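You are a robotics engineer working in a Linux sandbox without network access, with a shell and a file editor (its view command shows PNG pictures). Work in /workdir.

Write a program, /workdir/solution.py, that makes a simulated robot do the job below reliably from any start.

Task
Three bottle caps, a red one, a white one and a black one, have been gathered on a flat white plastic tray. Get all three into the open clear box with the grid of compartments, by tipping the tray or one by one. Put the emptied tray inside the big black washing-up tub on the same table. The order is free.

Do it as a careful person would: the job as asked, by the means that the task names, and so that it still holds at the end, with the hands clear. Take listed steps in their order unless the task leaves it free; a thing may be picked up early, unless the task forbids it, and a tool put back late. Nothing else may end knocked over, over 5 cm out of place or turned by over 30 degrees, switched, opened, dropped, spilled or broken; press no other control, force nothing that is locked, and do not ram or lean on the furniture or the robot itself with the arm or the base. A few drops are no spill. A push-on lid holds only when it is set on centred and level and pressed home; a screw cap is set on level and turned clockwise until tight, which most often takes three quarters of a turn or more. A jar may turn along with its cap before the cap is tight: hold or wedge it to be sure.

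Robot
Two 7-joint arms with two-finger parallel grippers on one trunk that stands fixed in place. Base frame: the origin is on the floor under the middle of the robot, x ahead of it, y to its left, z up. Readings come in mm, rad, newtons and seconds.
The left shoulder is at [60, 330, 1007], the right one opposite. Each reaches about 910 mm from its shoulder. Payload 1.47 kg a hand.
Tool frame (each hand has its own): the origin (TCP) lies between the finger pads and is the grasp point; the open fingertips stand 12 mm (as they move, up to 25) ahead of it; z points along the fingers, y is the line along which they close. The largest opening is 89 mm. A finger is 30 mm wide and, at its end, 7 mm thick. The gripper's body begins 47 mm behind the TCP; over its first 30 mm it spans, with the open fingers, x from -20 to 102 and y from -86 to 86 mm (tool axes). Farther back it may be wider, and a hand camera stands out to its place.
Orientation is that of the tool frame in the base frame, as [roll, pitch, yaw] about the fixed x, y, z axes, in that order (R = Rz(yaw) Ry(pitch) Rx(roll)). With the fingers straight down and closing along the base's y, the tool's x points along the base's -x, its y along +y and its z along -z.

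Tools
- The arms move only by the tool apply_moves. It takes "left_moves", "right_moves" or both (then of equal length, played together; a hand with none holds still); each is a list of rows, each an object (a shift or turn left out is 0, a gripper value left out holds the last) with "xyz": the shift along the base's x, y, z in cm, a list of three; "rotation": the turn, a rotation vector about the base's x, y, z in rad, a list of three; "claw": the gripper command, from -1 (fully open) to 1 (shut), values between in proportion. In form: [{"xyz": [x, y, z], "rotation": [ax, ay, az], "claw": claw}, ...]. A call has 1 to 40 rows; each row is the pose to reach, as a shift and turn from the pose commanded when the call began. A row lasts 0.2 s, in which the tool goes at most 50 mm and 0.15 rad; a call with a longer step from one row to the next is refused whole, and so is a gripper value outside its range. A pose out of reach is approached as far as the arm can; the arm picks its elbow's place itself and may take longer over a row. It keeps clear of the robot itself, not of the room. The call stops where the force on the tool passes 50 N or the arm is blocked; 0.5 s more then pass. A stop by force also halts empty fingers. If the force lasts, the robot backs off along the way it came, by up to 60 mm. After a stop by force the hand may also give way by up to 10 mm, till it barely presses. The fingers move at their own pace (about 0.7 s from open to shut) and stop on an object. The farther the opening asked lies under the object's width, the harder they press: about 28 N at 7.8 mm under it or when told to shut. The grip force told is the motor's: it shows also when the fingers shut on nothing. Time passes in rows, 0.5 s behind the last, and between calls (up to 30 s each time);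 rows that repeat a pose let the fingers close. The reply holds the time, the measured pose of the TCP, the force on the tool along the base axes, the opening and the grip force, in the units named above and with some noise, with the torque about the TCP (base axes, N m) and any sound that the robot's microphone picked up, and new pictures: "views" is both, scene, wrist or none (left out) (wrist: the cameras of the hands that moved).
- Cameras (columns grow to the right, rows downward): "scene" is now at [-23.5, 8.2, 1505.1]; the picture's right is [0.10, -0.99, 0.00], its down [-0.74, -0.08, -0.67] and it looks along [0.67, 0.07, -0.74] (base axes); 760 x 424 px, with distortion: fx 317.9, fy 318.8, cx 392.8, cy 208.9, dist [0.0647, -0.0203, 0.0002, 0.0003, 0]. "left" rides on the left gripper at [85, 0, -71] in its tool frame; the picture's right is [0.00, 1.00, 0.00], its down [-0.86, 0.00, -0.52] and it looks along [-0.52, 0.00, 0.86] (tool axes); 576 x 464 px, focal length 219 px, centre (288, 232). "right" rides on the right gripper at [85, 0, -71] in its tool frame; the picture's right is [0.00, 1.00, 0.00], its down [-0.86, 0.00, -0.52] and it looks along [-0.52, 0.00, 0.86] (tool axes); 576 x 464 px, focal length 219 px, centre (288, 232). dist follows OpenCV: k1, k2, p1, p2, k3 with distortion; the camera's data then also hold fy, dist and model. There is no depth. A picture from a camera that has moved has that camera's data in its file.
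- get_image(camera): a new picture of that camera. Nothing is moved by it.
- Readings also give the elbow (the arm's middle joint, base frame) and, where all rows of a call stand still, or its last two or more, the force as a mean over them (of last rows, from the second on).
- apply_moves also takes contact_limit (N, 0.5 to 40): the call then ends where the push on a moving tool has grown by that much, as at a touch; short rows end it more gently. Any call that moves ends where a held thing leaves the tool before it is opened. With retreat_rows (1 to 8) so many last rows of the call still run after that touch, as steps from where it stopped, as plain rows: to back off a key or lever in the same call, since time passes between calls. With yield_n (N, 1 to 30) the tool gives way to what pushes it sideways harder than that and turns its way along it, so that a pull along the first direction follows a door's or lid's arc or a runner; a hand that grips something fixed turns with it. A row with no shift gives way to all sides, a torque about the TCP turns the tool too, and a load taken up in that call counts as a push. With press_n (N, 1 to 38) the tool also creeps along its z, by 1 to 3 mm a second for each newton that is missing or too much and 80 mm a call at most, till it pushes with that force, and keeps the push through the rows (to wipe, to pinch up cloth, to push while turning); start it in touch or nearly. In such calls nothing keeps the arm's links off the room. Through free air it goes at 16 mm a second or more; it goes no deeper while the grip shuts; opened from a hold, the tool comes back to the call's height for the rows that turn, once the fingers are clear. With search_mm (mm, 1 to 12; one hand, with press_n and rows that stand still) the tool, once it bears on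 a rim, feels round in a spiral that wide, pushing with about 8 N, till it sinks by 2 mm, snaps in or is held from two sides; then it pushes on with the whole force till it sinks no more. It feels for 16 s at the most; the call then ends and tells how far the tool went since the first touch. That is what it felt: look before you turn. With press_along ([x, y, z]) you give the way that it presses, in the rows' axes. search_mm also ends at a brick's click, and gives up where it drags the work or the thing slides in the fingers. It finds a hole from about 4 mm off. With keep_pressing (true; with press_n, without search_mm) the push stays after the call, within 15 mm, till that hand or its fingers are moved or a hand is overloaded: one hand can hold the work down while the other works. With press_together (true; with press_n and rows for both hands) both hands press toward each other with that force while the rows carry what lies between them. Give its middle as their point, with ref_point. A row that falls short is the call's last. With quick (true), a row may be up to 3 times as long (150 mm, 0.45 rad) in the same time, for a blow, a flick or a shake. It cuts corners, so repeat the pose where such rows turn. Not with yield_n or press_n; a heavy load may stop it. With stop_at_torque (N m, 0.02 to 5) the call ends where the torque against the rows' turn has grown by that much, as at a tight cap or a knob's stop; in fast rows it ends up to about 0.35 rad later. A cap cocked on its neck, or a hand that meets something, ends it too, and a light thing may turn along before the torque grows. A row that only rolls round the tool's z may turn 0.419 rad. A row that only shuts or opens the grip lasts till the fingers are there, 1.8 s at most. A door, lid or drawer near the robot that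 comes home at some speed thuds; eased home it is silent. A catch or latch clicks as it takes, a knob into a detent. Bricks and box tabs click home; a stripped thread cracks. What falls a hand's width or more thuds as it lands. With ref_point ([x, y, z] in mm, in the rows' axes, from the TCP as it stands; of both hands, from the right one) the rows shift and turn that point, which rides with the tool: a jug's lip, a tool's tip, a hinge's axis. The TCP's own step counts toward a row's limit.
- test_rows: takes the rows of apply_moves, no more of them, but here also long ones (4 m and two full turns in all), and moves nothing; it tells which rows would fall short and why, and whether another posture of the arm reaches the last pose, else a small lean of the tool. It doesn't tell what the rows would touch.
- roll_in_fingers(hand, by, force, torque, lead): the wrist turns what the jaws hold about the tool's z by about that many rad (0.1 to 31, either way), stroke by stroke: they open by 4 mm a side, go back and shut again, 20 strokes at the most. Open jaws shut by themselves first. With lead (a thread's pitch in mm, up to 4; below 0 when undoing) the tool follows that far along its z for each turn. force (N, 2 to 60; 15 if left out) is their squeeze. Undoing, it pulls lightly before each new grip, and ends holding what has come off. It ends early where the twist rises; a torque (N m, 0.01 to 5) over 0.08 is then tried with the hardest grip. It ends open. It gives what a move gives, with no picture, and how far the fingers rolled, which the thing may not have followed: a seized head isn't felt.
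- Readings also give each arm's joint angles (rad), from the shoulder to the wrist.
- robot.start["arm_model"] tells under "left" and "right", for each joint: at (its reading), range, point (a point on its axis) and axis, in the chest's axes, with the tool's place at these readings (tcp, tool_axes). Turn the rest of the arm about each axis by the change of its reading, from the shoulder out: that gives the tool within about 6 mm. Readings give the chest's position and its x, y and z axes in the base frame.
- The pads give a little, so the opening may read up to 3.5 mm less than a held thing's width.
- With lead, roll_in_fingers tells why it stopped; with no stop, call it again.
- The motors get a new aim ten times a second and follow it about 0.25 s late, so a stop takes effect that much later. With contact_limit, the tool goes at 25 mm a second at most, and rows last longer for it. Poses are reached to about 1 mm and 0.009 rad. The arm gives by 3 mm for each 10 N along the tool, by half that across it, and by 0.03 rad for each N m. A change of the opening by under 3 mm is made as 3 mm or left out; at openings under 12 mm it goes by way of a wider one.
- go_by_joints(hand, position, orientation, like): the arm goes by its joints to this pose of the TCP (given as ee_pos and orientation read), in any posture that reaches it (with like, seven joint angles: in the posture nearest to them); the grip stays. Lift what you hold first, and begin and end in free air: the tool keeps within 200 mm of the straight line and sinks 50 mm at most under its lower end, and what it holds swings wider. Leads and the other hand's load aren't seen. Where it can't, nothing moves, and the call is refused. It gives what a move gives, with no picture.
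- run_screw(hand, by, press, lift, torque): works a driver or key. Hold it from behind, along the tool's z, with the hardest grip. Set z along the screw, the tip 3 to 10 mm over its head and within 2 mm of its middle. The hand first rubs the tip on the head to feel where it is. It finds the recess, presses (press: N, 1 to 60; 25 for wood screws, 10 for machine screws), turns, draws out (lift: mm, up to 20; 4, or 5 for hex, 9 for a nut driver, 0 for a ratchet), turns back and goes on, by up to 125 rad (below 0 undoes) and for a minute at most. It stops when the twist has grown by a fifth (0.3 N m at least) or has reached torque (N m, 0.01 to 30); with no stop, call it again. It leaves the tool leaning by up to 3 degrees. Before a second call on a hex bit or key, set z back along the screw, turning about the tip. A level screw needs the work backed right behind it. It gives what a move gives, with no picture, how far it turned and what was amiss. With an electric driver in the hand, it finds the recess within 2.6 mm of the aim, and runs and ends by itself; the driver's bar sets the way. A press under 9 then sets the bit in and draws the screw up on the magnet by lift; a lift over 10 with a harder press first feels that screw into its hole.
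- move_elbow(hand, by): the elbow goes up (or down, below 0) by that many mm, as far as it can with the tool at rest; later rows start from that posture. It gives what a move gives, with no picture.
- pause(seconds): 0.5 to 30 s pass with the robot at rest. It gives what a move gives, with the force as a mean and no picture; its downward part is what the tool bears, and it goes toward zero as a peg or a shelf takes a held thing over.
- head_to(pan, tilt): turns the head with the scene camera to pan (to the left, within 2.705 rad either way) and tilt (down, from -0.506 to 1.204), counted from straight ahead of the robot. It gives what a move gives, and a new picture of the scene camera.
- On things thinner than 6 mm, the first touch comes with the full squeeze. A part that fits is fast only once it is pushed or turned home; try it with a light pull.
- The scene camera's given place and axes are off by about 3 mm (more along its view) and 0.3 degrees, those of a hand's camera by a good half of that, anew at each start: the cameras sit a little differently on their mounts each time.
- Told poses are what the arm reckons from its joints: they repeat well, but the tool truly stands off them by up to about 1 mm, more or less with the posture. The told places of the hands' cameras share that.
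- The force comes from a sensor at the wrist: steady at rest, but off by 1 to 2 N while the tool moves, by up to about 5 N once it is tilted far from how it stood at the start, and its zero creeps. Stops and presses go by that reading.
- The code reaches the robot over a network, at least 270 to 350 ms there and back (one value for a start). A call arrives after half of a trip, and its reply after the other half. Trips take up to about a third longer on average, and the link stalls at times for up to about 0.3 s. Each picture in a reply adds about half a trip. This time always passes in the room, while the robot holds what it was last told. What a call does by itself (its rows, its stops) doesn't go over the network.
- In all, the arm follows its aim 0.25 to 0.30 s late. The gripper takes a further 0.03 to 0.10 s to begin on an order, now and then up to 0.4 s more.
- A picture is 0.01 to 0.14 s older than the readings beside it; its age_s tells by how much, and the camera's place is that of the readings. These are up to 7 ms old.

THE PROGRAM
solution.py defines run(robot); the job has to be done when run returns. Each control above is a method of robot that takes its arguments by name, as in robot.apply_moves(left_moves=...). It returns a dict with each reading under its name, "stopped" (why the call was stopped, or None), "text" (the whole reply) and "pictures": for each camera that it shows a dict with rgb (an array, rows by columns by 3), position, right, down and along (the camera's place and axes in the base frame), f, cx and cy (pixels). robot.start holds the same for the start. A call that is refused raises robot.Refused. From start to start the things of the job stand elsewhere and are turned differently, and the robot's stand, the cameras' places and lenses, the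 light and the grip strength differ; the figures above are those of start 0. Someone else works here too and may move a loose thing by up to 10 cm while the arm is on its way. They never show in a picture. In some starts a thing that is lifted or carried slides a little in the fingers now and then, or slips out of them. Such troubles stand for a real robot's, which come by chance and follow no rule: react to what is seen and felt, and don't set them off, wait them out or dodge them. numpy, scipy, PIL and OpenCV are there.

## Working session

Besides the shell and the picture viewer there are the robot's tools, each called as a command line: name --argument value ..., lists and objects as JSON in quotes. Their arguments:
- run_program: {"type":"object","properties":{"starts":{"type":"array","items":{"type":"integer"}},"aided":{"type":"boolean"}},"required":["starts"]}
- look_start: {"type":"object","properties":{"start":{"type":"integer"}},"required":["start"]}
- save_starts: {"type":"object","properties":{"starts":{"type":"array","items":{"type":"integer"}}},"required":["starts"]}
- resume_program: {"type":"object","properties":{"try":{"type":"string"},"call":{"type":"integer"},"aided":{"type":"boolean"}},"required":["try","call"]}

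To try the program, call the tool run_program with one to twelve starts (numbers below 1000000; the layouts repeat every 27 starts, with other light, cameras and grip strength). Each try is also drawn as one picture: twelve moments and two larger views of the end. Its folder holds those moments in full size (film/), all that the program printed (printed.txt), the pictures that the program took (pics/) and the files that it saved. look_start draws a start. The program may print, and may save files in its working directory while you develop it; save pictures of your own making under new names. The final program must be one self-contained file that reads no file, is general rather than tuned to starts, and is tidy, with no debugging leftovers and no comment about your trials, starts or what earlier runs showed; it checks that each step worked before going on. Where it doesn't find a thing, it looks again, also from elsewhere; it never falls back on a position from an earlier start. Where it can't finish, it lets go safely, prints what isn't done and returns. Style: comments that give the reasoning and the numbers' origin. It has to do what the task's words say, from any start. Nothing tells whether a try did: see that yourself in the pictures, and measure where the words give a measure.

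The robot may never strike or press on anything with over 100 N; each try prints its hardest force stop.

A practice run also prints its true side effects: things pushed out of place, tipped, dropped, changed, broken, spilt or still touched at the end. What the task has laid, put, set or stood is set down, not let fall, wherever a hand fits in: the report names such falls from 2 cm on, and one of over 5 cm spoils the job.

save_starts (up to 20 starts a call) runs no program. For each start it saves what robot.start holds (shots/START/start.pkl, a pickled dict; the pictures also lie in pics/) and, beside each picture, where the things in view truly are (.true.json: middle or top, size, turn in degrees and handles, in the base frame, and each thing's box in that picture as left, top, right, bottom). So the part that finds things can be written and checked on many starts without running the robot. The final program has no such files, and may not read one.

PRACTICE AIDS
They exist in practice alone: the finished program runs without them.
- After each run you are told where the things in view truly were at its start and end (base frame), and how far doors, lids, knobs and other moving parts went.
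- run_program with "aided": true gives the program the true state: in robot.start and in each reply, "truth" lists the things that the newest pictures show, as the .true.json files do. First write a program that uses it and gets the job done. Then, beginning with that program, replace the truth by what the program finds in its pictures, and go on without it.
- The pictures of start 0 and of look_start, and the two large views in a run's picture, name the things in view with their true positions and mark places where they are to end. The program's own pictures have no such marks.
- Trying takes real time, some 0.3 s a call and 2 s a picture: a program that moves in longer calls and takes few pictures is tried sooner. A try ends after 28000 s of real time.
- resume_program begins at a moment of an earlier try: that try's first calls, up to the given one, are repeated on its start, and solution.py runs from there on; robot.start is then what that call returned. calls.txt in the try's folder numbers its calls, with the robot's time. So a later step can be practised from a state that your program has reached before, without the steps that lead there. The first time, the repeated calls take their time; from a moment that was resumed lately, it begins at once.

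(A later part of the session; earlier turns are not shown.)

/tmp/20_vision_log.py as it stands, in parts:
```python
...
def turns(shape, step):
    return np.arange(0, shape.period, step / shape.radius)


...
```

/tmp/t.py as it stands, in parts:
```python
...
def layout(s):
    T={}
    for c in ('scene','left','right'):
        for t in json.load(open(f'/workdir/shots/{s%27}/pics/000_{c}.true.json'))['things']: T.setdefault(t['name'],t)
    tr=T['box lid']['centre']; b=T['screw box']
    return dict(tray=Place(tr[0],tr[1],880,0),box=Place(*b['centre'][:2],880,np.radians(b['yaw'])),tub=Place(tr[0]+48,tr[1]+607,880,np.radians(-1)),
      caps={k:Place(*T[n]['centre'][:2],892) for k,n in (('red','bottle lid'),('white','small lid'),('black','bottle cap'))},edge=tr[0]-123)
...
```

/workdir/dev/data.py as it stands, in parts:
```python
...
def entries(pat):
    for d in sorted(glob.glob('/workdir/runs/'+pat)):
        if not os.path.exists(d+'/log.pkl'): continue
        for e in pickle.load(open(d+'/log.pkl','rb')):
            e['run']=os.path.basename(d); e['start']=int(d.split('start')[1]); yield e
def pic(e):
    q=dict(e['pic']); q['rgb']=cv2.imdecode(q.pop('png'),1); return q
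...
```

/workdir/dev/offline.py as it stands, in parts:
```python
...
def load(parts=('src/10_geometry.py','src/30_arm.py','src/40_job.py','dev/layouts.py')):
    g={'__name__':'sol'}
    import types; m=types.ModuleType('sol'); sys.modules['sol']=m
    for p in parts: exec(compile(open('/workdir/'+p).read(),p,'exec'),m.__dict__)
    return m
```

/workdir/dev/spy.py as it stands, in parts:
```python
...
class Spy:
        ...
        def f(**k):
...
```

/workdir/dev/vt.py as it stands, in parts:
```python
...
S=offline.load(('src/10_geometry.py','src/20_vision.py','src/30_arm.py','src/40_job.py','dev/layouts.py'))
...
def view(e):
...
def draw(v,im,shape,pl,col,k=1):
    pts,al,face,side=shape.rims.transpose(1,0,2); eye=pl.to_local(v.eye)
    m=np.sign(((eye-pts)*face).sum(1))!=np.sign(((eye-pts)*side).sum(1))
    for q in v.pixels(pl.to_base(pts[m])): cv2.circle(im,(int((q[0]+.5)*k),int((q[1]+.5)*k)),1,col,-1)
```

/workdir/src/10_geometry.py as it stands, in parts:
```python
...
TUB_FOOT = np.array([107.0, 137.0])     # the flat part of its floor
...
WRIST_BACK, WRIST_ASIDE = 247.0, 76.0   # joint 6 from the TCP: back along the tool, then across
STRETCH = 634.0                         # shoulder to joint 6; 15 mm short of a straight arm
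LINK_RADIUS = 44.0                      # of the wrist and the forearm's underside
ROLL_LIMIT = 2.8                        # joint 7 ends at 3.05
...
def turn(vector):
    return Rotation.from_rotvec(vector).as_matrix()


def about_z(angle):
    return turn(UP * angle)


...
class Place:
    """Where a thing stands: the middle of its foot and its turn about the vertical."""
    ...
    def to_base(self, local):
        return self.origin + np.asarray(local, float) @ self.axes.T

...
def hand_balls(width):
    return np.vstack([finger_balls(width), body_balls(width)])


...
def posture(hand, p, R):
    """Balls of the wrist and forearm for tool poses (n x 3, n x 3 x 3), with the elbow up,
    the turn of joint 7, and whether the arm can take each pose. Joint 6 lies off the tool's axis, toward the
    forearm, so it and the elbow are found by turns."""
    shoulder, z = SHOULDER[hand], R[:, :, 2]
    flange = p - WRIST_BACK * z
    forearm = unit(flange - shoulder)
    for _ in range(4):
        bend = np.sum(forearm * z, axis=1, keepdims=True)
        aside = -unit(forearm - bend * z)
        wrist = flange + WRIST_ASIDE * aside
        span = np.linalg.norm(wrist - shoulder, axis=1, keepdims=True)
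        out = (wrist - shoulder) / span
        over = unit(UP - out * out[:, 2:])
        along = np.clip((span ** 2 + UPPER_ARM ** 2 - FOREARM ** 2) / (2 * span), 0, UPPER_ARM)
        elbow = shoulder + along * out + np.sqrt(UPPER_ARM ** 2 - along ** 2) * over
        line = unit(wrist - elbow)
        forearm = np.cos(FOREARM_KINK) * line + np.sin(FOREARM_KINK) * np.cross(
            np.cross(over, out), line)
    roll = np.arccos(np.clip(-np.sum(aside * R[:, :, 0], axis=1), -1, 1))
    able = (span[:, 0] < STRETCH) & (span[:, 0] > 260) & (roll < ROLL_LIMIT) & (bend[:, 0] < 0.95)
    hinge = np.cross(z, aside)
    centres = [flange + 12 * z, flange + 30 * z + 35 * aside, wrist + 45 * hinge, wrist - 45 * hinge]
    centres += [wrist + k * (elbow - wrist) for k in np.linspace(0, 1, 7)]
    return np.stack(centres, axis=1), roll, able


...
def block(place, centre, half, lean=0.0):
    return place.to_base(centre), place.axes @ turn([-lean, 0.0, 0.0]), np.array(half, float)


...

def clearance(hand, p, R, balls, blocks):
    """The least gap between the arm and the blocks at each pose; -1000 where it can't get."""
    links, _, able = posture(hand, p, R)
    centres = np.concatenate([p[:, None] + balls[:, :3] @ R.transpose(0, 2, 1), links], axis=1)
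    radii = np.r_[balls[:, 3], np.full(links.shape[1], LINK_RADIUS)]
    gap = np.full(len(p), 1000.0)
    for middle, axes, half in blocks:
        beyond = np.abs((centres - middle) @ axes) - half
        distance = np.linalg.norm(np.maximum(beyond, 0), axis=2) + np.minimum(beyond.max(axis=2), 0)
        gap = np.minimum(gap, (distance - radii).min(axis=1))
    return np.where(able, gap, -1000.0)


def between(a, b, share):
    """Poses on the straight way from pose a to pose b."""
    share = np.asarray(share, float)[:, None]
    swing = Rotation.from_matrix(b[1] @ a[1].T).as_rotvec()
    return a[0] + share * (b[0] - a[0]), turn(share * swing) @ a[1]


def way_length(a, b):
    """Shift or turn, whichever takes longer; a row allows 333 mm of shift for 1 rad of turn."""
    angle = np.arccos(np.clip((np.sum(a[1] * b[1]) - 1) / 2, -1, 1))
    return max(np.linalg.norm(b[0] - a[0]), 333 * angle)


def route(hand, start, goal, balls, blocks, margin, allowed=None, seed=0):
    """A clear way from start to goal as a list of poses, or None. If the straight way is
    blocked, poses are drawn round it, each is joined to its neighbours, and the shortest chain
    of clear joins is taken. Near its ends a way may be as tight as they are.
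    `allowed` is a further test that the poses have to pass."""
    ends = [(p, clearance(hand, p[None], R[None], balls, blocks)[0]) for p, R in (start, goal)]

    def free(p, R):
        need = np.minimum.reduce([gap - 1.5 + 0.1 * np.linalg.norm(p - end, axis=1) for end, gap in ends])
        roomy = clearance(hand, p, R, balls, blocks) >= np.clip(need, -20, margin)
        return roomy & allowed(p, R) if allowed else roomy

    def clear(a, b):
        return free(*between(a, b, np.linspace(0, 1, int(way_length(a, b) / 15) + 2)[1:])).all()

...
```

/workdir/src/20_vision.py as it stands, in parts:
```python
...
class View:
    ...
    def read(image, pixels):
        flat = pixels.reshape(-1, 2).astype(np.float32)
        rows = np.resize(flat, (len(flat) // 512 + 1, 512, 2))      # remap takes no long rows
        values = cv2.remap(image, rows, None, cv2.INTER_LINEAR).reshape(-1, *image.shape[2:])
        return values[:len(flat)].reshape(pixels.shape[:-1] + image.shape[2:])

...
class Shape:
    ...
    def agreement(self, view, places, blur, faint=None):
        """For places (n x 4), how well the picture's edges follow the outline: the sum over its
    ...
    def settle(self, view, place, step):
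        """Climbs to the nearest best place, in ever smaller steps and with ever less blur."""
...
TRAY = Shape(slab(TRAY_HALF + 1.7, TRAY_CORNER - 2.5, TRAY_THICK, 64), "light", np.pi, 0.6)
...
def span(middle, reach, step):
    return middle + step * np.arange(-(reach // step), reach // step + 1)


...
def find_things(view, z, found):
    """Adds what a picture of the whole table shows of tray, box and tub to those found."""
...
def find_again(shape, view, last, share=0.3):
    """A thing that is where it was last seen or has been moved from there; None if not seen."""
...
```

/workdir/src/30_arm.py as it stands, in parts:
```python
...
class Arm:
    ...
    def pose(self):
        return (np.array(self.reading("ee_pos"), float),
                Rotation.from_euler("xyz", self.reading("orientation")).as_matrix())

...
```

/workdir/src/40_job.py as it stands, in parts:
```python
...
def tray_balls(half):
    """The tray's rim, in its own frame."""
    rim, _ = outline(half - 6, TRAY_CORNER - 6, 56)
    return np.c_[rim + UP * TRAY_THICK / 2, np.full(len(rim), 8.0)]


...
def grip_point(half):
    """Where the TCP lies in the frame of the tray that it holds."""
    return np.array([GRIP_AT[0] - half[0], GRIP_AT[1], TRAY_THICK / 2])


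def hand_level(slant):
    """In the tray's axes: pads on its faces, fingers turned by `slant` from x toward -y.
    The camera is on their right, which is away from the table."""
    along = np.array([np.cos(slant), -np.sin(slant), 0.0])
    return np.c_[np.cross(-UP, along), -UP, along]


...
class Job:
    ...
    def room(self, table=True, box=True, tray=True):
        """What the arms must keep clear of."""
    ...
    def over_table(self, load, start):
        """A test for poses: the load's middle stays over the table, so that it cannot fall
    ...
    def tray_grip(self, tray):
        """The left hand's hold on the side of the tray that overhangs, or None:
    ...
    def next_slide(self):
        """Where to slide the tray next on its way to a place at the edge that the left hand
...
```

```bash
cd /workdir; sed -n 292,340p src/40_job.py; cat dev/spy.py dev/data.py dev/vt.py dev/layouts.py; cat /tmp/t2.py
```

```text
                clearance("right", p + UP * HOVER, R, hand_balls(width), things),
                clearance("right", p, R, body_balls(width), self.room()) + 4,
                clearance("right", p, R, hand_balls(width), self.cap_blocks(but=colour)) + 9])
            best = np.argmax(np.minimum(gap, 22) - 3 * roll_of("right", p, R))
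            if gap[best] > least:
                return (p[best], R[best]), width
        return None

    def over_box(self, at, local):
        """Over a release pose, with the cap 25 mm clear of the box's rim."""
        return self.box.to_base([*at[:2], max(at[2] + 15, BOX_HIGH + 56)]), self.box.axes @ local

    def reachable_release(self, colour, tilt, start):
        """The best release with this tilt to which a way leads from a pose, or None."""
        load = held_cap(colour, tilt)
        balls = np.vstack([hand_balls(CAPS[colour][0]), load])
        blocks = self.room() + self.cap_blocks(but=colour)
        tried = set()
        for cell, _, (at, local) in self.releases(colour, [tilt]):
            if cell not in tried:
                tried.add(cell)
                if route("right", start, self.over_box(at, local), balls, blocks, 22, self.over_table(load, start)):
                    return cell, at, local
        return None

    def plan_cap(self, colour):
        """A tilt that serves the grasp, the way and the release, so that the cap arrives level;
        and that grasp."""
        for tilt in dict.fromkeys(tilt for _, tilt, _ in self.releases(colour, TILTS)):
            if grasp := self.grasp(colour, tilt):
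                (p, R), width = grasp
                if self.reachable_release(colour, tilt, (p + UP * HOVER, R)):
                    return tilt, (p, R), width
        raise Setback(f"no way to bring the {colour} cap into the box")

    def take_cap(self, colour):
        """Tells the hand's tilt."""
        arm, across = self.right, CAPS[colour][0]
        tilt, (p, R), width = self.plan_cap(colour)
        arm.travel((p + UP * HOVER, R), self.room() + self.cap_blocks(), width)
        planned, seen = self.caps[colour], self.cap_in(arm.look(), colour)
        if seen is None or seen.apart(planned) > 12:
            raise Setback(f"the {colour} cap is not where it was")
        p = p + seen.origin - planned.origin
        self.caps[colour] = seen
        arm.move((p + UP * 30, R), step=15)
        if self.table_felt:
            arm.move((p, R), step=5, touch=4)
        else:


# ---- development only: logs every call, and saves every picture's truth
import pickle, time
TR={}; LOG=[]
def _upd(r):
    for t in r.get('truth',[]):
        if t['name']=='bottle cap' and t.get('size')!=[32.0,32.0,20.0]: continue
        TR[t['name']]=t
class Spy:
    def __init__(s,r): s.r=r; s.start=r.start; s.Refused=r.Refused; _upd(r.start); s.f=open('log.txt','w'); s.n=0; s.rd=dict(r.start)
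    def __getattr__(s,n):
        def f(**k):
            import sys
            fr=sys._getframe(1); st=[]
            while fr and len(st)<6: st.append(fr.f_code.co_name); fr=fr.f_back
            st=[a for a in st if a not in('play','look','head_picture','run','do','_run','<module>','_run_code')]
            s.n+=1
            try: r=getattr(s.r,n)(**k)
            except s.Refused as e:
                print(s.n,n,'REFUSED',e,file=s.f,flush=True); raise
            _upd(r)
            if 'left_ee_pos' in r:
                s.rd.update(r)
                h='left' if 'left_moves' in k or k.get('hand')=='left' else 'right'
                print(s.n,'<'.join(st[:3]),r['t'],h[0],r[h+'_ee_pos'],[round(a,1) for a in r[h+'_joint angles']],r[h+'_width'],r[h+'_grasp_force'],r[h+'_wrist_force'],(r['stopped'] or '')[:110],[l for l in r['text'].split('\n') if 'sound' in l or 'hear' in l] or '',file=s.f,flush=True)
            elif n=='test_rows' and 'every row' not in r['text']: print(s.n,n,r['text'][:250],file=s.f,flush=True)
            for c,pic in r.get('pictures',{}).items():
                print(s.n,'picture',c,'<'.join(st[:3]),file=s.f,flush=True)
                q={a:b for a,b in pic.items() if a!='rgb'}; q['png']=cv2.imencode('.png',pic['rgb'])[1]
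                LOG.append(dict(n=s.n,cam=c,pic=q,why=st,truth={a:dict(b) for a,b in TR.items()},fresh=[t['name'] for t in r.get('truth',[])],
                   rd={a:b for a,b in s.rd.items() if a not in('pictures','truth','text','arm_model')}))
            return r
        return f
_run=run
def run(robot):
    t=time.process_time()
    try: _run(Spy(robot))
    finally:
        pickle.dump(LOG,open('log.pkl','wb')); print('cpu',round(time.process_time()-t))
import pickle,glob,numpy as np,cv2,os
def entries(pat):
    for d in sorted(glob.glob('/workdir/runs/'+pat)):
        if not os.path.exists(d+'/log.pkl'): continue
        for e in pickle.load(open(d+'/log.pkl','rb')):
            e['run']=os.path.basename(d); e['start']=int(d.split('start')[1]); yield e
def pic(e):
    q=dict(e['pic']); q['rgb']=cv2.imdecode(q.pop('png'),1); return q
def sheet(ims,cols,path,scale=1):
    h=max(i.shape[0] for i in ims); w=max(i.shape[1] for i in ims)
    rows=-(-len(ims)//cols); S=np.zeros((rows*h,cols*w,3),np.uint8)
    for k,i in enumerate(ims): S[k//cols*h:k//cols*h+i.shape[0],k%cols*w:k%cols*w+i.shape[1]]=i
    if scale!=1: S=cv2.resize(S,None,fx=scale,fy=scale,interpolation=cv2.INTER_AREA if scale<1 else cv2.INTER_CUBIC)
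    cv2.imwrite(path,S[:,:,::-1])
def label(im,t):
    im=np.ascontiguousarray(im).copy(); cv2.putText(im,t,(4,14),0,.45,(255,255,0),1); return im
import sys; sys.path.insert(0,'/workdir/dev')
from data import *
import offline,time
from scipy.spatial.transform import Rotation as Rot
S=offline.load(('src/10_geometry.py','src/20_vision.py','src/30_arm.py','src/40_job.py','dev/layouts.py'))
np.set_printoptions(precision=1,suppress=True,linewidth=200)
NAMES=dict(red='bottle lid',white='small lid',black='bottle cap')
def view(e):
    rd=e['rd']
    if e['cam']!='scene':
        h=e['cam']; p=np.array(rd[h+'_ee_pos']); R=Rot.from_euler('xyz',rd[h+'_orientation']).as_matrix(); w=rd[h+'_width']
        b=S.sight_balls(w)
        if rd[h+'_grasp_force']>5: b=np.vstack([b,[0,0,S.tip_ahead(w)-3,.6*w]])
        hid=np.c_[p+b[:,:3]@R.T,b[:,3]]
    else:
        arms=[S.Arm(None,h,rd) for h in('left','right')]
        if arms[0].gripping:
            rim=S.tray_balls(S.TRAY_HALF); arms[0].hold=S.Hold(np.c_[(rim[:,:3]-S.grip_point(S.TRAY_HALF))@S.hand_level(np.radians(38)),rim[:,3]],None,0,None)
        hid=np.vstack([a.bulk() for a in arms])
    return S.View(pic(e),hid)
def true(e,k):
    T=e['truth']
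    if k=='tray': t=T['box lid']; return S.Place(*t['centre'][:2],880,np.radians(t['yaw']+90))
    if k=='box': t=T['screw box']; return S.Place(*t['centre'][:2],880,np.radians(t['yaw']))
    if k=='tub':
        if 'wash tub' in T: t=T['wash tub']; return S.Place(*t['top'][:2],880,np.radians(t['yaw']+90))
        return S.layout(e['start'])['tub']
    if k=='edge': return S.Place(S.layout(e['start'])['edge'],0,880)
    t=T[NAMES[k]]; return S.Place(*t['centre'][:2],t['foot_top_z'][0])
def err(a,b,period):
    return 'NONE' if a is None else f"{a.x-b.x:5.1f} {a.y-b.y:5.1f} {np.degrees(S.wrap(a.yaw-b.yaw,period or 1)):5.1f}"
def draw(v,im,shape,pl,col,k=1):
    pts,al,face,side=shape.rims.transpose(1,0,2); eye=pl.to_local(v.eye)
    m=np.sign(((eye-pts)*face).sum(1))!=np.sign(((eye-pts)*side).sum(1))
    for q in v.pixels(pl.to_base(pts[m])): cv2.circle(im,(int((q[0]+.5)*k),int((q[1]+.5)*k)),1,col,-1)
import json
def layout(s):
    T={}
    for c in ('scene','left','right'):
        for t in json.load(open(f'/workdir/shots/{s%27}/pics/000_{c}.true.json'))['things']: T.setdefault(t['name'],t)
    tr=T['box lid']['centre']; b=T['screw box']
    return dict(tray=Place(tr[0],tr[1],880,0),box=Place(*b['centre'][:2],880,np.radians(b['yaw'])),tub=Place(tr[0]+48,tr[1]+607,880,np.radians(-1)),
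      caps={k:Place(*T[n]['centre'][:2],892) for k,n in (('red','bottle lid'),('white','small lid'),('black','bottle cap'))},edge=tr[0]-123)
import sys; sys.path.insert(0,'/workdir/dev')
from offline import *
S=load()
class Rb: start={}
for s in map(int,sys.argv[1:]):
  j=S.Job(Rb()); L=S.layout(s); j.tray,j.box,j.tub,j.caps=L['tray'],L['box'],L['tub'],L['caps']; j.edge=S.Place(L['edge'],0,880)
  cur=None;out=[]
  for c in S.CAPS:
    t=time.time()
    tilt=j.plan_cap(c); (p,R),w=j.grasp(c,tilt); hov=(p+S.UP*55,R)
    w0=S.route('right',cur,hov,S.hand_balls(w),j.room()+j.cap_blocks(),22) if cur else []
    del j.caps[c]
    cell,_,(at,local)=next(j.releases(c,[tilt]))
    over=np.r_[at[:2],max(at[2]+15,92)]; cur=(j.box.to_base(over),j.box.axes@local)
    across,high=S.CAPS[c]
    middle = S.hand_down(0, tilt)[2] * (high / 2 - S.cap_foot_to_tips(tilt)) + S.UP * S.tip_ahead(across)
    balls = np.vstack([S.hand_balls(across), [*middle, 0.4 * across]])
    w1=S.route('right',hov,cur,balls,j.room()+j.cap_blocks(),22)
    j.cell_of[c]=cell
    out.append(f"{c[0]} tilt {np.degrees(tilt):3.0f} cell {cell} z {at[2]:.0f} ways {w0 and len(w0)} {w1 and len(w1)} top {w1 and max(a[0][2] for a in w1).round()} {time.time()-t:.1f}s")
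  print(s,' | '.join(out),flush=True)
```

```bash
cd /workdir; ls runs/013_start102 runs/013_start102/pics; cat runs/013_start102/printed.txt; head -50 runs/013_start102/log.txt
```

```text
runs/013_start102:
calls.txt
film
film.png
log.pkl
log.txt
pics
printed.txt
solution.py

runs/013_start102/pics:
000_left.json
000_left.png
000_right.json
000_right.png
000_scene.json
000_scene.png
007_scene.json
007_scene.png
011_right.json
011_right.png
015_scene.json
015_scene.png
019_right.json
019_right.png
023_scene.json
023_scene.png
027_right.json
027_right.png
the tray is not where it was
the tray is not where it was
stopped: the tray is not where it was
NOT DONE: the white cap was not seen in the box; the red cap was not seen in the box; the black cap was not seen in the box; the tray was not seen lying in the tub
cpu 21
1 park 1.2 l [380.6, 91.7, 1200.6] [0.8, -0.2, -0.1, 1.5, -0.0, 1.8, -2.5] 88.7 0.0 [0.2, -0.1, -0.2]  
2 park 5.1 l [289.8, 489.6, 1229.8] [-0.3, -0.5, -0.2, 1.7, -0.1, 1.9, 0.1] 88.7 0.1 [0.3, -0.5, -0.1]  
3 park 6.8 r [377.1, -267.5, 1199.4] [1.3, -0.6, -0.6, 1.7, -0.4, 1.9, -2.5] 88.7 0.0 [0.1, 0.1, -0.1]  
4 park 10.8 r [289.6, -489.6, 1229.9] [-0.3, -0.5, -0.2, 1.7, -0.1, 1.9, 0.1] 88.7 0.1 [0.3, 0.1, -0.1]  
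5 survey<empty_tray 12.3 r [289.6, -489.5, 1229.7] [-0.3, -0.5, -0.2, 1.7, -0.1, 1.9, 0.1] 88.7 0.0 [0.0, 0.1, 0.0]  
5 picture scene survey<empty_tray
7 move<travel<look_down_at 23.4 r [616.7, -265.7, 1057.9] [-0.0, 0.0, 0.1, 1.8, -0.1, 1.0, 0.2] 88.7 0.0 [-0.3, 0.5, -0.1]  
8 picture right look_down_at<look_at_tray<survey
10 move<travel<withdraw 29.1 r [290.4, -489.0, 1229.3] [-0.3, -0.5, -0.2, 1.7, -0.1, 1.9, 0.1] 88.7 0.0 [-0.1, 0.0, 0.0]  
11 survey<empty_tray 30.4 r [290.3, -489.0, 1229.3] [-0.3, -0.5, -0.2, 1.7, -0.1, 1.9, 0.1] 88.7 0.1 [-0.1, 0.0, 0.1]  
11 picture scene survey<empty_tray
13 move<travel<look_down_at 41.9 r [615.6, -266.8, 1057.6] [-0.0, 0.0, 0.1, 1.8, -0.1, 1.0, 0.2] 88.7 0.0 [-0.2, 0.3, -0.2]  
14 picture right look_down_at<look_at_tray<survey
16 move<travel<withdraw 47.4 r [291.0, -489.1, 1230.1] [-0.3, -0.5, -0.2, 1.7, -0.1, 1.9, 0.1] 88.7 0.0 [-0.1, 0.0, 0.0]  
17 survey<empty_tray 48.8 r [291.0, -489.0, 1230.1] [-0.3, -0.5, -0.2, 1.7, -0.1, 1.9, 0.1] 88.7 0.1 [-0.1, 0.0, 0.0]  
17 picture scene survey<empty_tray
19 move<travel<look_down_at 59.8 r [616.3, -265.1, 1057.4] [-0.0, 0.0, 0.1, 1.8, -0.1, 1.0, 0.1] 88.7 0.1 [-0.5, 0.4, 0.0]  
20 picture right look_down_at<look_at_tray<survey
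22 move<travel<withdraw 64.8 r [290.1, -491.0, 1229.7] [-0.3, -0.5, -0.2, 1.7, -0.1, 1.9, 0.1] 88.7 0.0 [-0.3, -0.1, 0.2]  
```

View /workdir/runs/013_start102/pics/011_right.png

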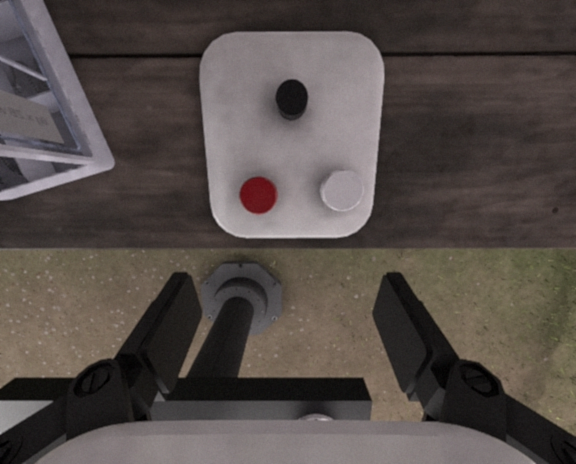

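View /workdir/runs/013_start102/pics/007_scene.png

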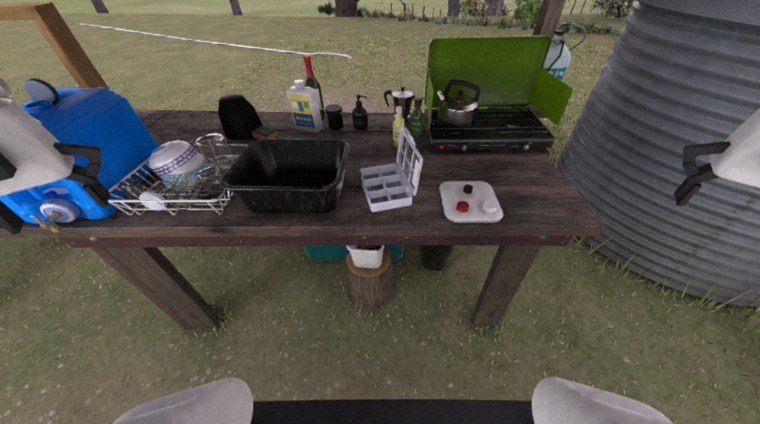

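```bash
cd /workdir; cat dev/offline.py; cat > /tmp/a1.py <<'E'
import sys; sys.path.insert(0,'/workdir/dev')
from vt import *
es=list(entries('013_start102'))
S.DEBUG=True
v=view(es[0]); f=S.find_things(v,880.,{}); print(f)
v=view(es[1]); print(S.find_again(S.TRAY,v,f['tray']))
print(S.find_again(S.TRAY,v,S.replace(f['tray'],yaw=0.)))
E
python3 /tmp/a1.py
```

```text
import sys,time,pickle
import numpy as np
def load(parts=('src/10_geometry.py','src/30_arm.py','src/40_job.py','dev/layouts.py')):
    g={'__name__':'sol'}
    import types; m=types.ModuleType('sol'); sys.modules['sol']=m
    for p in parts: exec(compile(open('/workdir/'+p).read(),p,'exec'),m.__dict__)
    return m
    [ 701.8 -264.8  880.     0. ] 0.99 1.0 0.587 True
    [ 701.  -271.9  880.     1.6] 0.73 1.0 0.327 True
    [ 701.8 -264.8  880.     0. ] 0.99 1.0 0.587 True
    [ 701.  -271.9  880.     1.6] 0.73 1.0 0.327 True
    [ 701.8 -264.8  880.     3.1] 0.99 1.0 0.587 True
    [ 701.  -271.9  880.     1.6] 0.73 1.0 0.327 True
    [753.9  -1.1 880.    1.8] 0.6 1.0 0.2 True
    [875.8 741.4 880.    0. ] 0.58 1.0 0.182 True
    [764.   33.  880.    3.4] 0.88 1.0 0.484 True
    [764.   33.  880.    3.4] 0.88 1.0 0.484 True
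    [833.4  47.2 880.    3.3] 0.63 1.0 0.23 True
    [826.6   4.5 880.    1.5] 0.48 1.0 0.083 True
    [764.   33.  880.    3.4] 0.88 1.0 0.484 True
    [785.8  12.  880.    1.5] 0.4 1.0 -0.0 True
    [736.6  -4.1 880.    4.9] 0.4 1.0 -0.004 True
    [826.6   4.5 880.    1.5] 0.48 1.0 0.083 True
    [744.9 337.1 880.   -0. ] 0.83 1.0 0.433 True
    [744.9 337.1 880.   -0. ] 0.83 1.0 0.433 True
    [744.9 337.1 880.    3.1] 0.83 1.0 0.433 True
    [711.5 320.6 880.    1.7] 0.56 1.0 0.163 True
    [744.9 337.1 880.    3.1] 0.83 1.0 0.433 True
    [715.6 308.2 880.    1.6] 0.57 1.0 0.166 True
    [727.6 351.4 880.    0.2] 0.59 1.0 0.187 True
    [726.5 325.1 880.    2.9] 0.53 1.0 0.127 True
{'tray': Place(x=np.float64(701.75), y=np.float64(-264.75), z=np.float64(880.0), yaw=np.float64(0.009138458511888867)), 'box': Place(x=np.float64(764.0), y=np.float64(33.0), z=np.float64(880.0), yaw=np.float64(3.4008106730597083)), 'tub': Place(x=np.float64(744.875), y=np.float64(337.125), z=np.float64(880.0), yaw=np.float64(-0.019250801481844368))}
    [ 713.8 -272.8  880.     0. ] 0.45 1.0 0.055 True
    [ 713.4 -272.6  880.     0. ] 0.49 1.0 0.088 True
    [ 713.4 -272.6  880.     0. ] 0.49 1.0 0.088 True
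    [ 713.4 -272.6  880.     0. ] 0.49 1.0 0.088 True
    [ 783.5 -270.   880.     0.1] 0.3 0.66 -0.066 True
    [ 713.4 -272.6  880.     0. ] 0.49 1.0 0.088 True
    [ 713.4 -272.6  880.     0. ] 0.49 1.0 0.088 True
    [ 800.8 -273.   880.    -0.1] 0.25 0.61 -0.093 True
    [ 782.8 -270.8  880.     0. ] 0.3 0.66 -0.063 True
None
    [ 713.8 -272.8  880.     0. ] 0.45 1.0 0.052 True
    [ 713.4 -272.6  880.     0. ] 0.49 1.0 0.088 True
    [ 713.4 -272.6  880.     0. ] 0.49 1.0 0.088 True
    [ 713.4 -272.6  880.     0. ] 0.49 1.0 0.088 True
    [ 782.8 -270.8  880.     0. ] 0.3 0.66 -0.063 True
    [ 713.4 -272.6  880.     0. ] 0.49 1.0 0.088 True
    [ 713.4 -272.6  880.     0. ] 0.49 1.0 0.088 True
    [ 800.8 -273.   880.    -0.1] 0.25 0.61 -0.093 True
    [ 782.8 -270.8  880.     0. ] 0.3 0.66 -0.063 True
None
```

```bash
cd /workdir; cat > /tmp/a2.py <<'E'
import sys; sys.path.insert(0,'/workdir/dev')
from vt import *
es=list(entries('013_start102'))
e=es[1]; v=view(e); print({k:b for k,b in e['pic'].items() if k!='png'}); print(e['rd']['right_ee_pos'],e['rd']['right_orientation'])
im=cv2.resize(pic(e)['rgb'],None,fx=2,fy=2,interpolation=cv2.INTER_CUBIC)
draw(v,im,S.TRAY,S.Place(713.4,-272.6,880,0.),(0,255,0),2)
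cv2.imwrite('/tmp/o.png',im[:,:,::-1])
for z in range(860,901,4):
    pl=S.TRAY.settle(v,np.array([713,-272,z,0.]),4.)
    f,s,c=S.TRAY.agreement(v,pl[None],1.0); print(z,pl,f/s, S.TRAY.agreement(v,pl[None],1.0,.8)[0]/s)
E
python3 /tmp/a2.py
```

```text
{'position': array([ 678.4, -267.1, 1150.1]), 'right': array([-0., -1., -0.]), 'down': array([-1. ,  0. ,  0.2]), 'along': array([-0.2,  0. , -1. ]), 'f': 218.7, 'cx': 288.0, 'cy': 232.0, 'age_s': 0.101}
[616.7, -265.7, 1057.9] [-3.14, -0.295, -0.004]
860 [ 703.5 -280.   860.     0. ] [0.4] [0.3]
864 [ 704.5 -278.5  864.     0. ] [0.4] [0.3]
868 [ 705.5 -277.   868.     0. ] [0.4] [0.3]
872 [ 706.5 -275.5  872.    -0. ] [0.5] [0.3]
876 [ 708. -274.  876.    0.] [0.5] [0.4]
880 [ 713.5 -272.5  880.     0. ] [0.5] [0.4]
884 [ 711.5 -270.   884.     0. ] [1.] [0.7]
888 [ 710. -270.  888.    0.] [1.] [0.7]
892 [ 707. -270.  892.    0.] [0.5] [0.3]
896 [ 713.5 -273.5  896.    -0. ] [0.3] [0.3]
900 [ 714.5 -275.   900.    -0. ] [0.4] [0.3]
```

View /tmp/o.png

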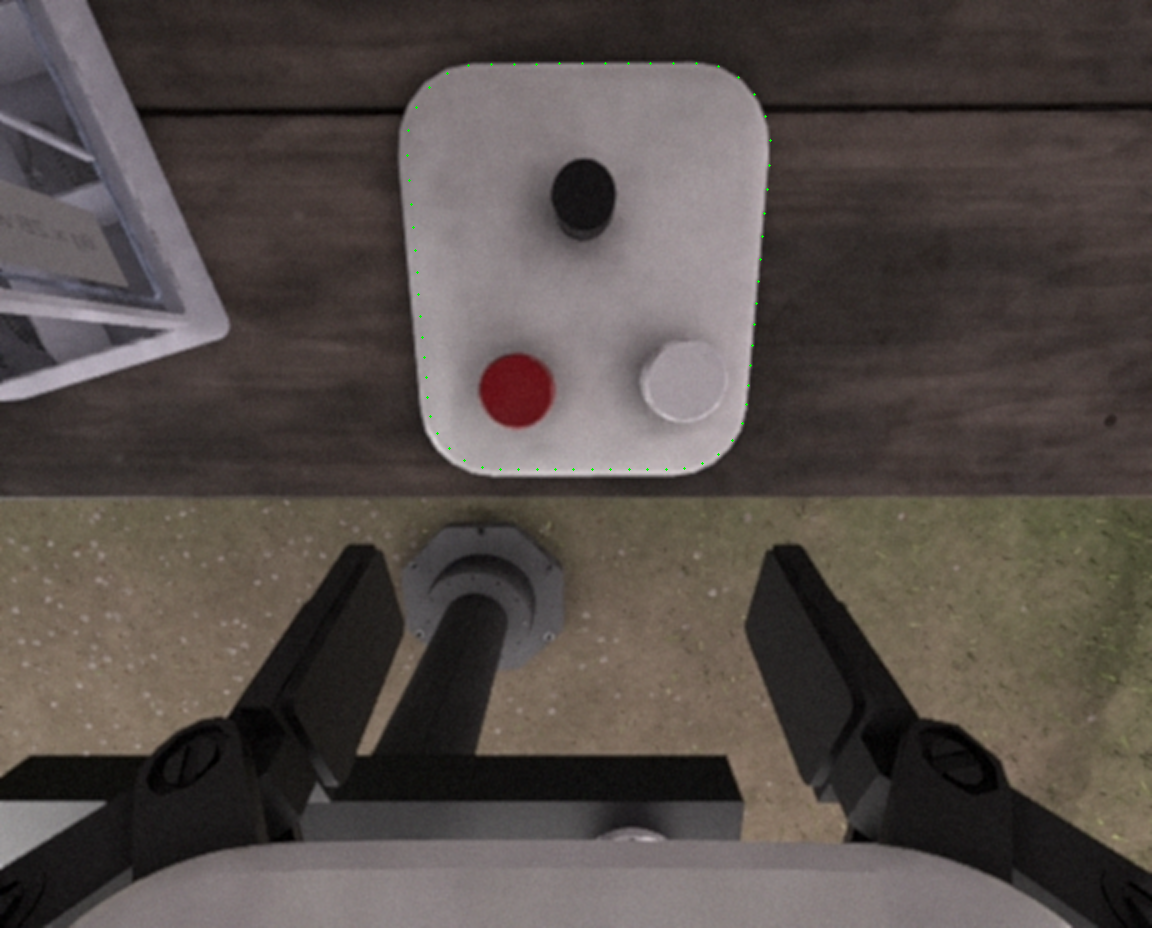

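```bash
cd /workdir; cp -r src /tmp/src_013; python3 - <<'E'
import re
p='src/10_geometry.py'; s=open(p).read()
s=s.replace('''    """Balls of the wrist and forearm for tool poses (n x 3, n x 3 x 3), with the elbow up,
    the turn of joint 7, and whether the arm can take each pose. Joint 6 lies off the tool's axis, toward the
    forearm, so it and the elbow are found by turns."""''','''    """For tool poses (n x 3, n x 3 x 3), with the elbow up: the middles of balls for wrist and
    forearm, the turn of joint 7, and the reach that is left (below 0 where the arm can't get).
    Joint 6 lies off the tool's axis, toward the forearm, so it and the elbow are found by turns."""''')
s=s.replace('''    able = (span[:, 0] < STRETCH) & (span[:, 0] > 260) & (roll < ROLL_LIMIT) & (bend[:, 0] < 0.95)
''','''    reach = np.minimum.reduce([STRETCH - span[:, 0], span[:, 0] - FOLDED,     # angles scaled to mm
                               100 * (ROLL_LIMIT - roll), 500 * (0.95 - bend[:, 0])])
''')
s=s.replace("return np.stack(centres, axis=1), roll, able","return np.stack(centres, axis=1), roll, reach")
s=s.replace('''STRETCH = 634.0                         # shoulder to joint 6; 15 mm short of a straight arm
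''','''FOLDED, STRETCH = 260.0, 634.0          # shoulder to joint 6; a straight arm is 15 mm longer
''')
a=s.index("def clearance("); b=s.index("def between(")
s=s[:a]+'''def gaps(hand, p, R, balls, blocks):
    """A row for each pose: the reach that is left, then the arm's gap to each block."""
    links, _, reach = posture(hand, p, R)
    centres = np.concatenate([p[:, None] + balls[:, :3] @ R.transpose(0, 2, 1), links], axis=1)
    radii = np.r_[balls[:, 3], np.full(links.shape[1], LINK_RADIUS)]
    columns = [reach]
    for middle, axes, half in blocks:
        beyond = np.abs((centres - middle) @ axes) - half
        distance = np.linalg.norm(np.maximum(beyond, 0), axis=2) + np.minimum(beyond.max(axis=2), 0)
        columns.append((distance - radii).min(axis=1))
    return np.stack(columns, axis=1)


def clearance(hand, p, R, balls, blocks):
    """The least gap between the arm and the blocks at each pose; -1000 where it can't get."""
    table = gaps(hand, p, R, balls, blocks)
    return np.where(table[:, 0] > 0, table[:, 1:].min(axis=1, initial=1000), -1000.0)


'''+s[b:]
a=s.index('    of clear joins is taken. Near its ends'); b=s.index("    def clear(a, b):")
s=s[:a]+'''    of clear joins is taken. Where an end is closer to a block than `margin`, the way may be
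    so near that end, too, but only to that block. `allowed` is a further test for the poses."""
    ends = [(p, gaps(hand, p[None], R[None], balls, blocks)) for p, R in (start, goal)]
    wanted = np.r_[0, np.full(len(blocks), margin)]
    if ends[1][1].min() < -12:      # well out of reach, or inside something
        return None

    def free(p, R):
        need = np.minimum(*(gap - 1.5 + 0.1 * np.linalg.norm(p - end, axis=1)[:, None] for end, gap in ends))
        roomy = np.all(gaps(hand, p, R, balls, blocks) >= np.minimum(need, wanted), axis=1)
        return roomy & allowed(p, R) if allowed else roomy

'''+s[b:]
open(p,'w').write(s)
E
cat > /tmp/t4.py <<'E'
# offline: routes for the tray in all layouts
import sys; sys.path.insert(0,'/workdir/dev')
from offline import *
S=load()
class Rb: start={}
for s in (map(int,sys.argv[1:]) if sys.argv[1:] else range(27)):
    j=S.Job(Rb()); L=S.layout(s); j.tray,j.box,j.tub=L['tray'],L['box'],L['tub']; j.edge=S.Place(L['edge'],0,880)
    y0=j.tray.y; n=0
    while not j.tray_grip(j.tray) and n<4: j.tray=j.next_slide(); n+=1
    tray,half,slant=j.tray_grip(j.tray)
    p,R=tray.to_base(S.grip_point(half)),tray.axes@S.hand_level(slant)
    rim=S.tray_balls(half); load=np.c_[(rim[:,:3]-S.grip_point(half))@S.hand_level(slant),rim[:,3]]
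    start=(p+S.UP*25,R)
    sl=j.tub.axes@S.about_z(np.pi/2)@S.turn([0,S.STEEP,0])
    g=j.tub.to_base([0,S.TUB_FOOT[1]-15,S.TUB_FLOOR])+sl@(S.grip_point(half)-[half[0],0,0])
    goal=(g+j.tub.axes@[0,-25,S.TUB_HIGH+28],sl@S.hand_level(slant))
    blocks=j.room(tray=False)+[S.RIGHT_SHOULDER_BLOCK]; balls=np.vstack([S.hand_balls(12),load])
    out=[]
    for al in (j.over_table(load,start),None):
        t=time.time(); w=[S.route('left',start,goal,balls,blocks,28-2*k,al,k) for k in range(3)]
        out.append(str([a and (len(a),int(sum(S.way_length(u,v) for u,v in zip([start]+a,a))),int(max(q[0][2] for q in a))) for a in w])+f' {(time.time()-t)/3:.1f}s')
    print(s,f'x {L["tray"].x:.0f} y {y0:.0f}->{tray.y:.0f} slides {n} slant {np.degrees(slant):.0f} reach {S.gaps("left",p[None],R[None],balls,blocks)[0,0]:.0f}',*out,flush=True)
E
python3 /tmp/t4.py
```

```text
Traceback (most recent call last):
  File "/tmp/t4.py", line 9, in <module>
    while not j.tray_grip(j.tray) and n<4: j.tray=j.next_slide(); n+=1
                                                  ~~~~~~~~~~~~^^
  File "src/40_job.py", line 469, in next_slide
    if self.slide_is_clear(tray, corner) and self.slide_is_clear(corner, goal):
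       ~~~~~~~~~~~~~~~~~~~^^^^^^^^^^^^^^
  File "src/40_job.py", line 451, in slide_is_clear
    return not (within(self.box, BOX_HALF, swept, 12).any() or within(self.tub, TUB_HALF, swept).any())
                ^^^^^^
NameError: name 'within' is not defined
```

```bash
cd /workdir; sed -i "s#parts=('src/10_geometry.py','src/30_arm.py'#parts=('src/10_geometry.py','src/20_vision.py','src/30_arm.py'#" dev/offline.py; python3 /tmp/t4.py
```

```text
0 x 610 y -270->-270 slides 1 slant 38 reach 145 [(2, 848, 1199), (3, 782, 1199), (3, 833, 1239)] 1.9s [(2, 802, 1199), (3, 794, 1222), (2, 766, 1199)] 1.5s
1 x 610 y -220->-220 slides 1 slant 38 reach 147 [(4, 851, 1199), (3, 834, 1199), (4, 832, 1199)] 1.2s [(4, 828, 1203), (3, 784, 1199), (4, 826, 1199)] 1.3s
2 x 610 y -270->-270 slides 1 slant 38 reach 145 [(4, 767, 1199), (3, 751, 1199), (3, 760, 1199)] 1.3s [(3, 846, 1199), (3, 765, 1199), (3, 745, 1199)] 1.1s
3 x 610 y -270->-270 slides 1 slant 38 reach 145 [(3, 748, 1199), (2, 756, 1199), (2, 745, 1199)] 1.3s [(3, 753, 1199), (3, 786, 1199), (2, 729, 1199)] 0.9s
4 x 610 y -220->-220 slides 1 slant 38 reach 147 [(4, 974, 1236), (3, 905, 1199), (3, 913, 1199)] 1.3s [(5, 954, 1199), (4, 994, 1199), (2, 897, 1199)] 1.6s
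5 x 560 y -270->-270 slides 1 slant 38 reach 156 [(3, 794, 1199), (2, 772, 1199), (2, 793, 1215)] 1.3s [(2, 794, 1238), (2, 772, 1199), (2, 812, 1223)] 1.3s
6 x 660 y -320->-320 slides 1 slant 38 reach 80 [(2, 882, 1224), (2, 827, 1253), (3, 814, 1239)] 2.3s [(2, 838, 1249), (3, 879, 1224), (3, 812, 1260)] 2.0s
7 x 660 y -270->-270 slides 1 slant 38 reach 122 [(3, 746, 1199), (3, 767, 1199), (3, 781, 1199)] 1.3s [(3, 804, 1199), (3, 768, 1199), (4, 753, 1199)] 1.0s
8 x 610 y -320->-320 slides 1 slant 38 reach 101 [(2, 848, 1199), (3, 906, 1202), (2, 829, 1232)] 2.2s [(4, 915, 1199), (3, 907, 1199), (3, 818, 1199)] 1.9s
9 x 560 y -270->-270 slides 1 slant 38 reach 156 [(4, 902, 1212), (3, 833, 1199), (4, 833, 1223)] 1.6s [(3, 893, 1224), (3, 833, 1199), (3, 855, 1211)] 1.9s
10 x 660 y -370->-370 slides 1 slant 38 reach 38 [(2, 739, 1199), (3, 765, 1199), (2, 759, 1199)] 1.7s [(3, 773, 1199), (2, 756, 1199), (2, 735, 1199)] 1.2s
11 x 560 y -420->-420 slides 1 slant 52 reach 44 [(4, 1110, 1228), None, (4, 1086, 1199)] 0.9s [(4, 930, 1206), (4, 833, 1208), (3, 795, 1199)] 0.9s
12 x 710 y -370->-370 slides 1 slant 38 reach 16 [(4, 1104, 1199), None, (3, 1037, 1199)] 1.0s [(4, 829, 1199), (4, 820, 1199), (4, 861, 1199)] 1.8s
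13 x 660 y -420->-420 slides 1 slant 45 reach 1 [(2, 848, 1199), (3, 859, 1219), (2, 795, 1199)] 1.8s [(3, 811, 1199), (2, 815, 1199), (3, 801, 1199)] 1.7s
14 x 660 y -320->-320 slides 1 slant 38 reach 80 [(3, 1143, 1228), (3, 973, 1234), (3, 913, 1199)] 1.2s [(6, 964, 1199), (3, 889, 1199), (5, 902, 1199)] 1.6s
15 x 660 y -320->-320 slides 1 slant 38 reach 80 [(2, 820, 1199), (3, 896, 1228), (4, 891, 1226)] 1.8s [(3, 837, 1199), (3, 874, 1199), (3, 812, 1199)] 1.9s
16 x 560 y -370->-370 slides 1 slant 38 reach 75 [(4, 868, 1232), (4, 863, 1222), (4, 873, 1239)] 1.9s [(4, 886, 1199), (2, 803, 1199), (3, 788, 1199)] 1.4s
17 x 610 y -370->-370 slides 1 slant 38 reach 58 [(2, 848, 1199), (4, 956, 1202), (3, 842, 1211)] 1.8s [(4, 952, 1206), (3, 875, 1199), (4, 868, 1270)] 1.8s
18 x 660 y -370->-370 slides 1 slant 38 reach 38 [(4, 894, 1212), (2, 825, 1219), (3, 816, 1215)] 2.1s [(4, 865, 1249), (3, 885, 1218), (3, 816, 1215)] 2.3s
19 x 660 y -420->-420 slides 1 slant 45 reach 1 [None, None, None] 0.9s [(5, 912, 1199), (5, 883, 1199), (5, 928, 1199)] 1.2s
20 x 660 y -320->-320 slides 1 slant 38 reach 80 [(4, 822, 1199), (3, 811, 1199), (4, 811, 1199)] 1.3s [(4, 822, 1199), (4, 827, 1199), (3, 767, 1199)] 1.5s
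21 x 710 y -270->-270 slides 1 slant 38 reach 95 [(3, 914, 1236), (3, 861, 1219), (3, 887, 1213)] 1.9s [(4, 907, 1199), (3, 823, 1199), (4, 820, 1199)] 1.8s
22 x 660 y -420->-420 slides 1 slant 45 reach 1 [(4, 1046, 1228), (3, 855, 1237), (3, 978, 1199)] 1.5s [(4, 935, 1199), (3, 914, 1199), (3, 801, 1199)] 1.7s
23 x 660 y -270->-270 slides 1 slant 38 reach 122 [(2, 975, 1199), (3, 987, 1199), (3, 913, 1199)] 1.3s [(6, 965, 1199), (5, 931, 1199), (4, 921, 1199)] 1.8s
24 x 560 y -270->-270 slides 1 slant 38 reach 156 [(3, 964, 1207), (3, 905, 1199), (4, 979, 1199)] 1.1s [(4, 878, 1199), (5, 862, 1199), (5, 899, 1199)] 1.3s
25 x 660 y -320->-320 slides 1 slant 38 reach 80 [(2, 733, 1199), (2, 748, 1199), (2, 729, 1199)] 1.9s [(2, 752, 1199), (2, 756, 1199), (2, 729, 1199)] 1.2s
26 x 660 y -320->-320 slides 1 slant 38 reach 80 [(3, 922, 1222), (2, 880, 1199), (2, 879, 1199)] 1.9s [(3, 945, 1199), (4, 920, 1199), (3, 894, 1199)] 2.4s
```

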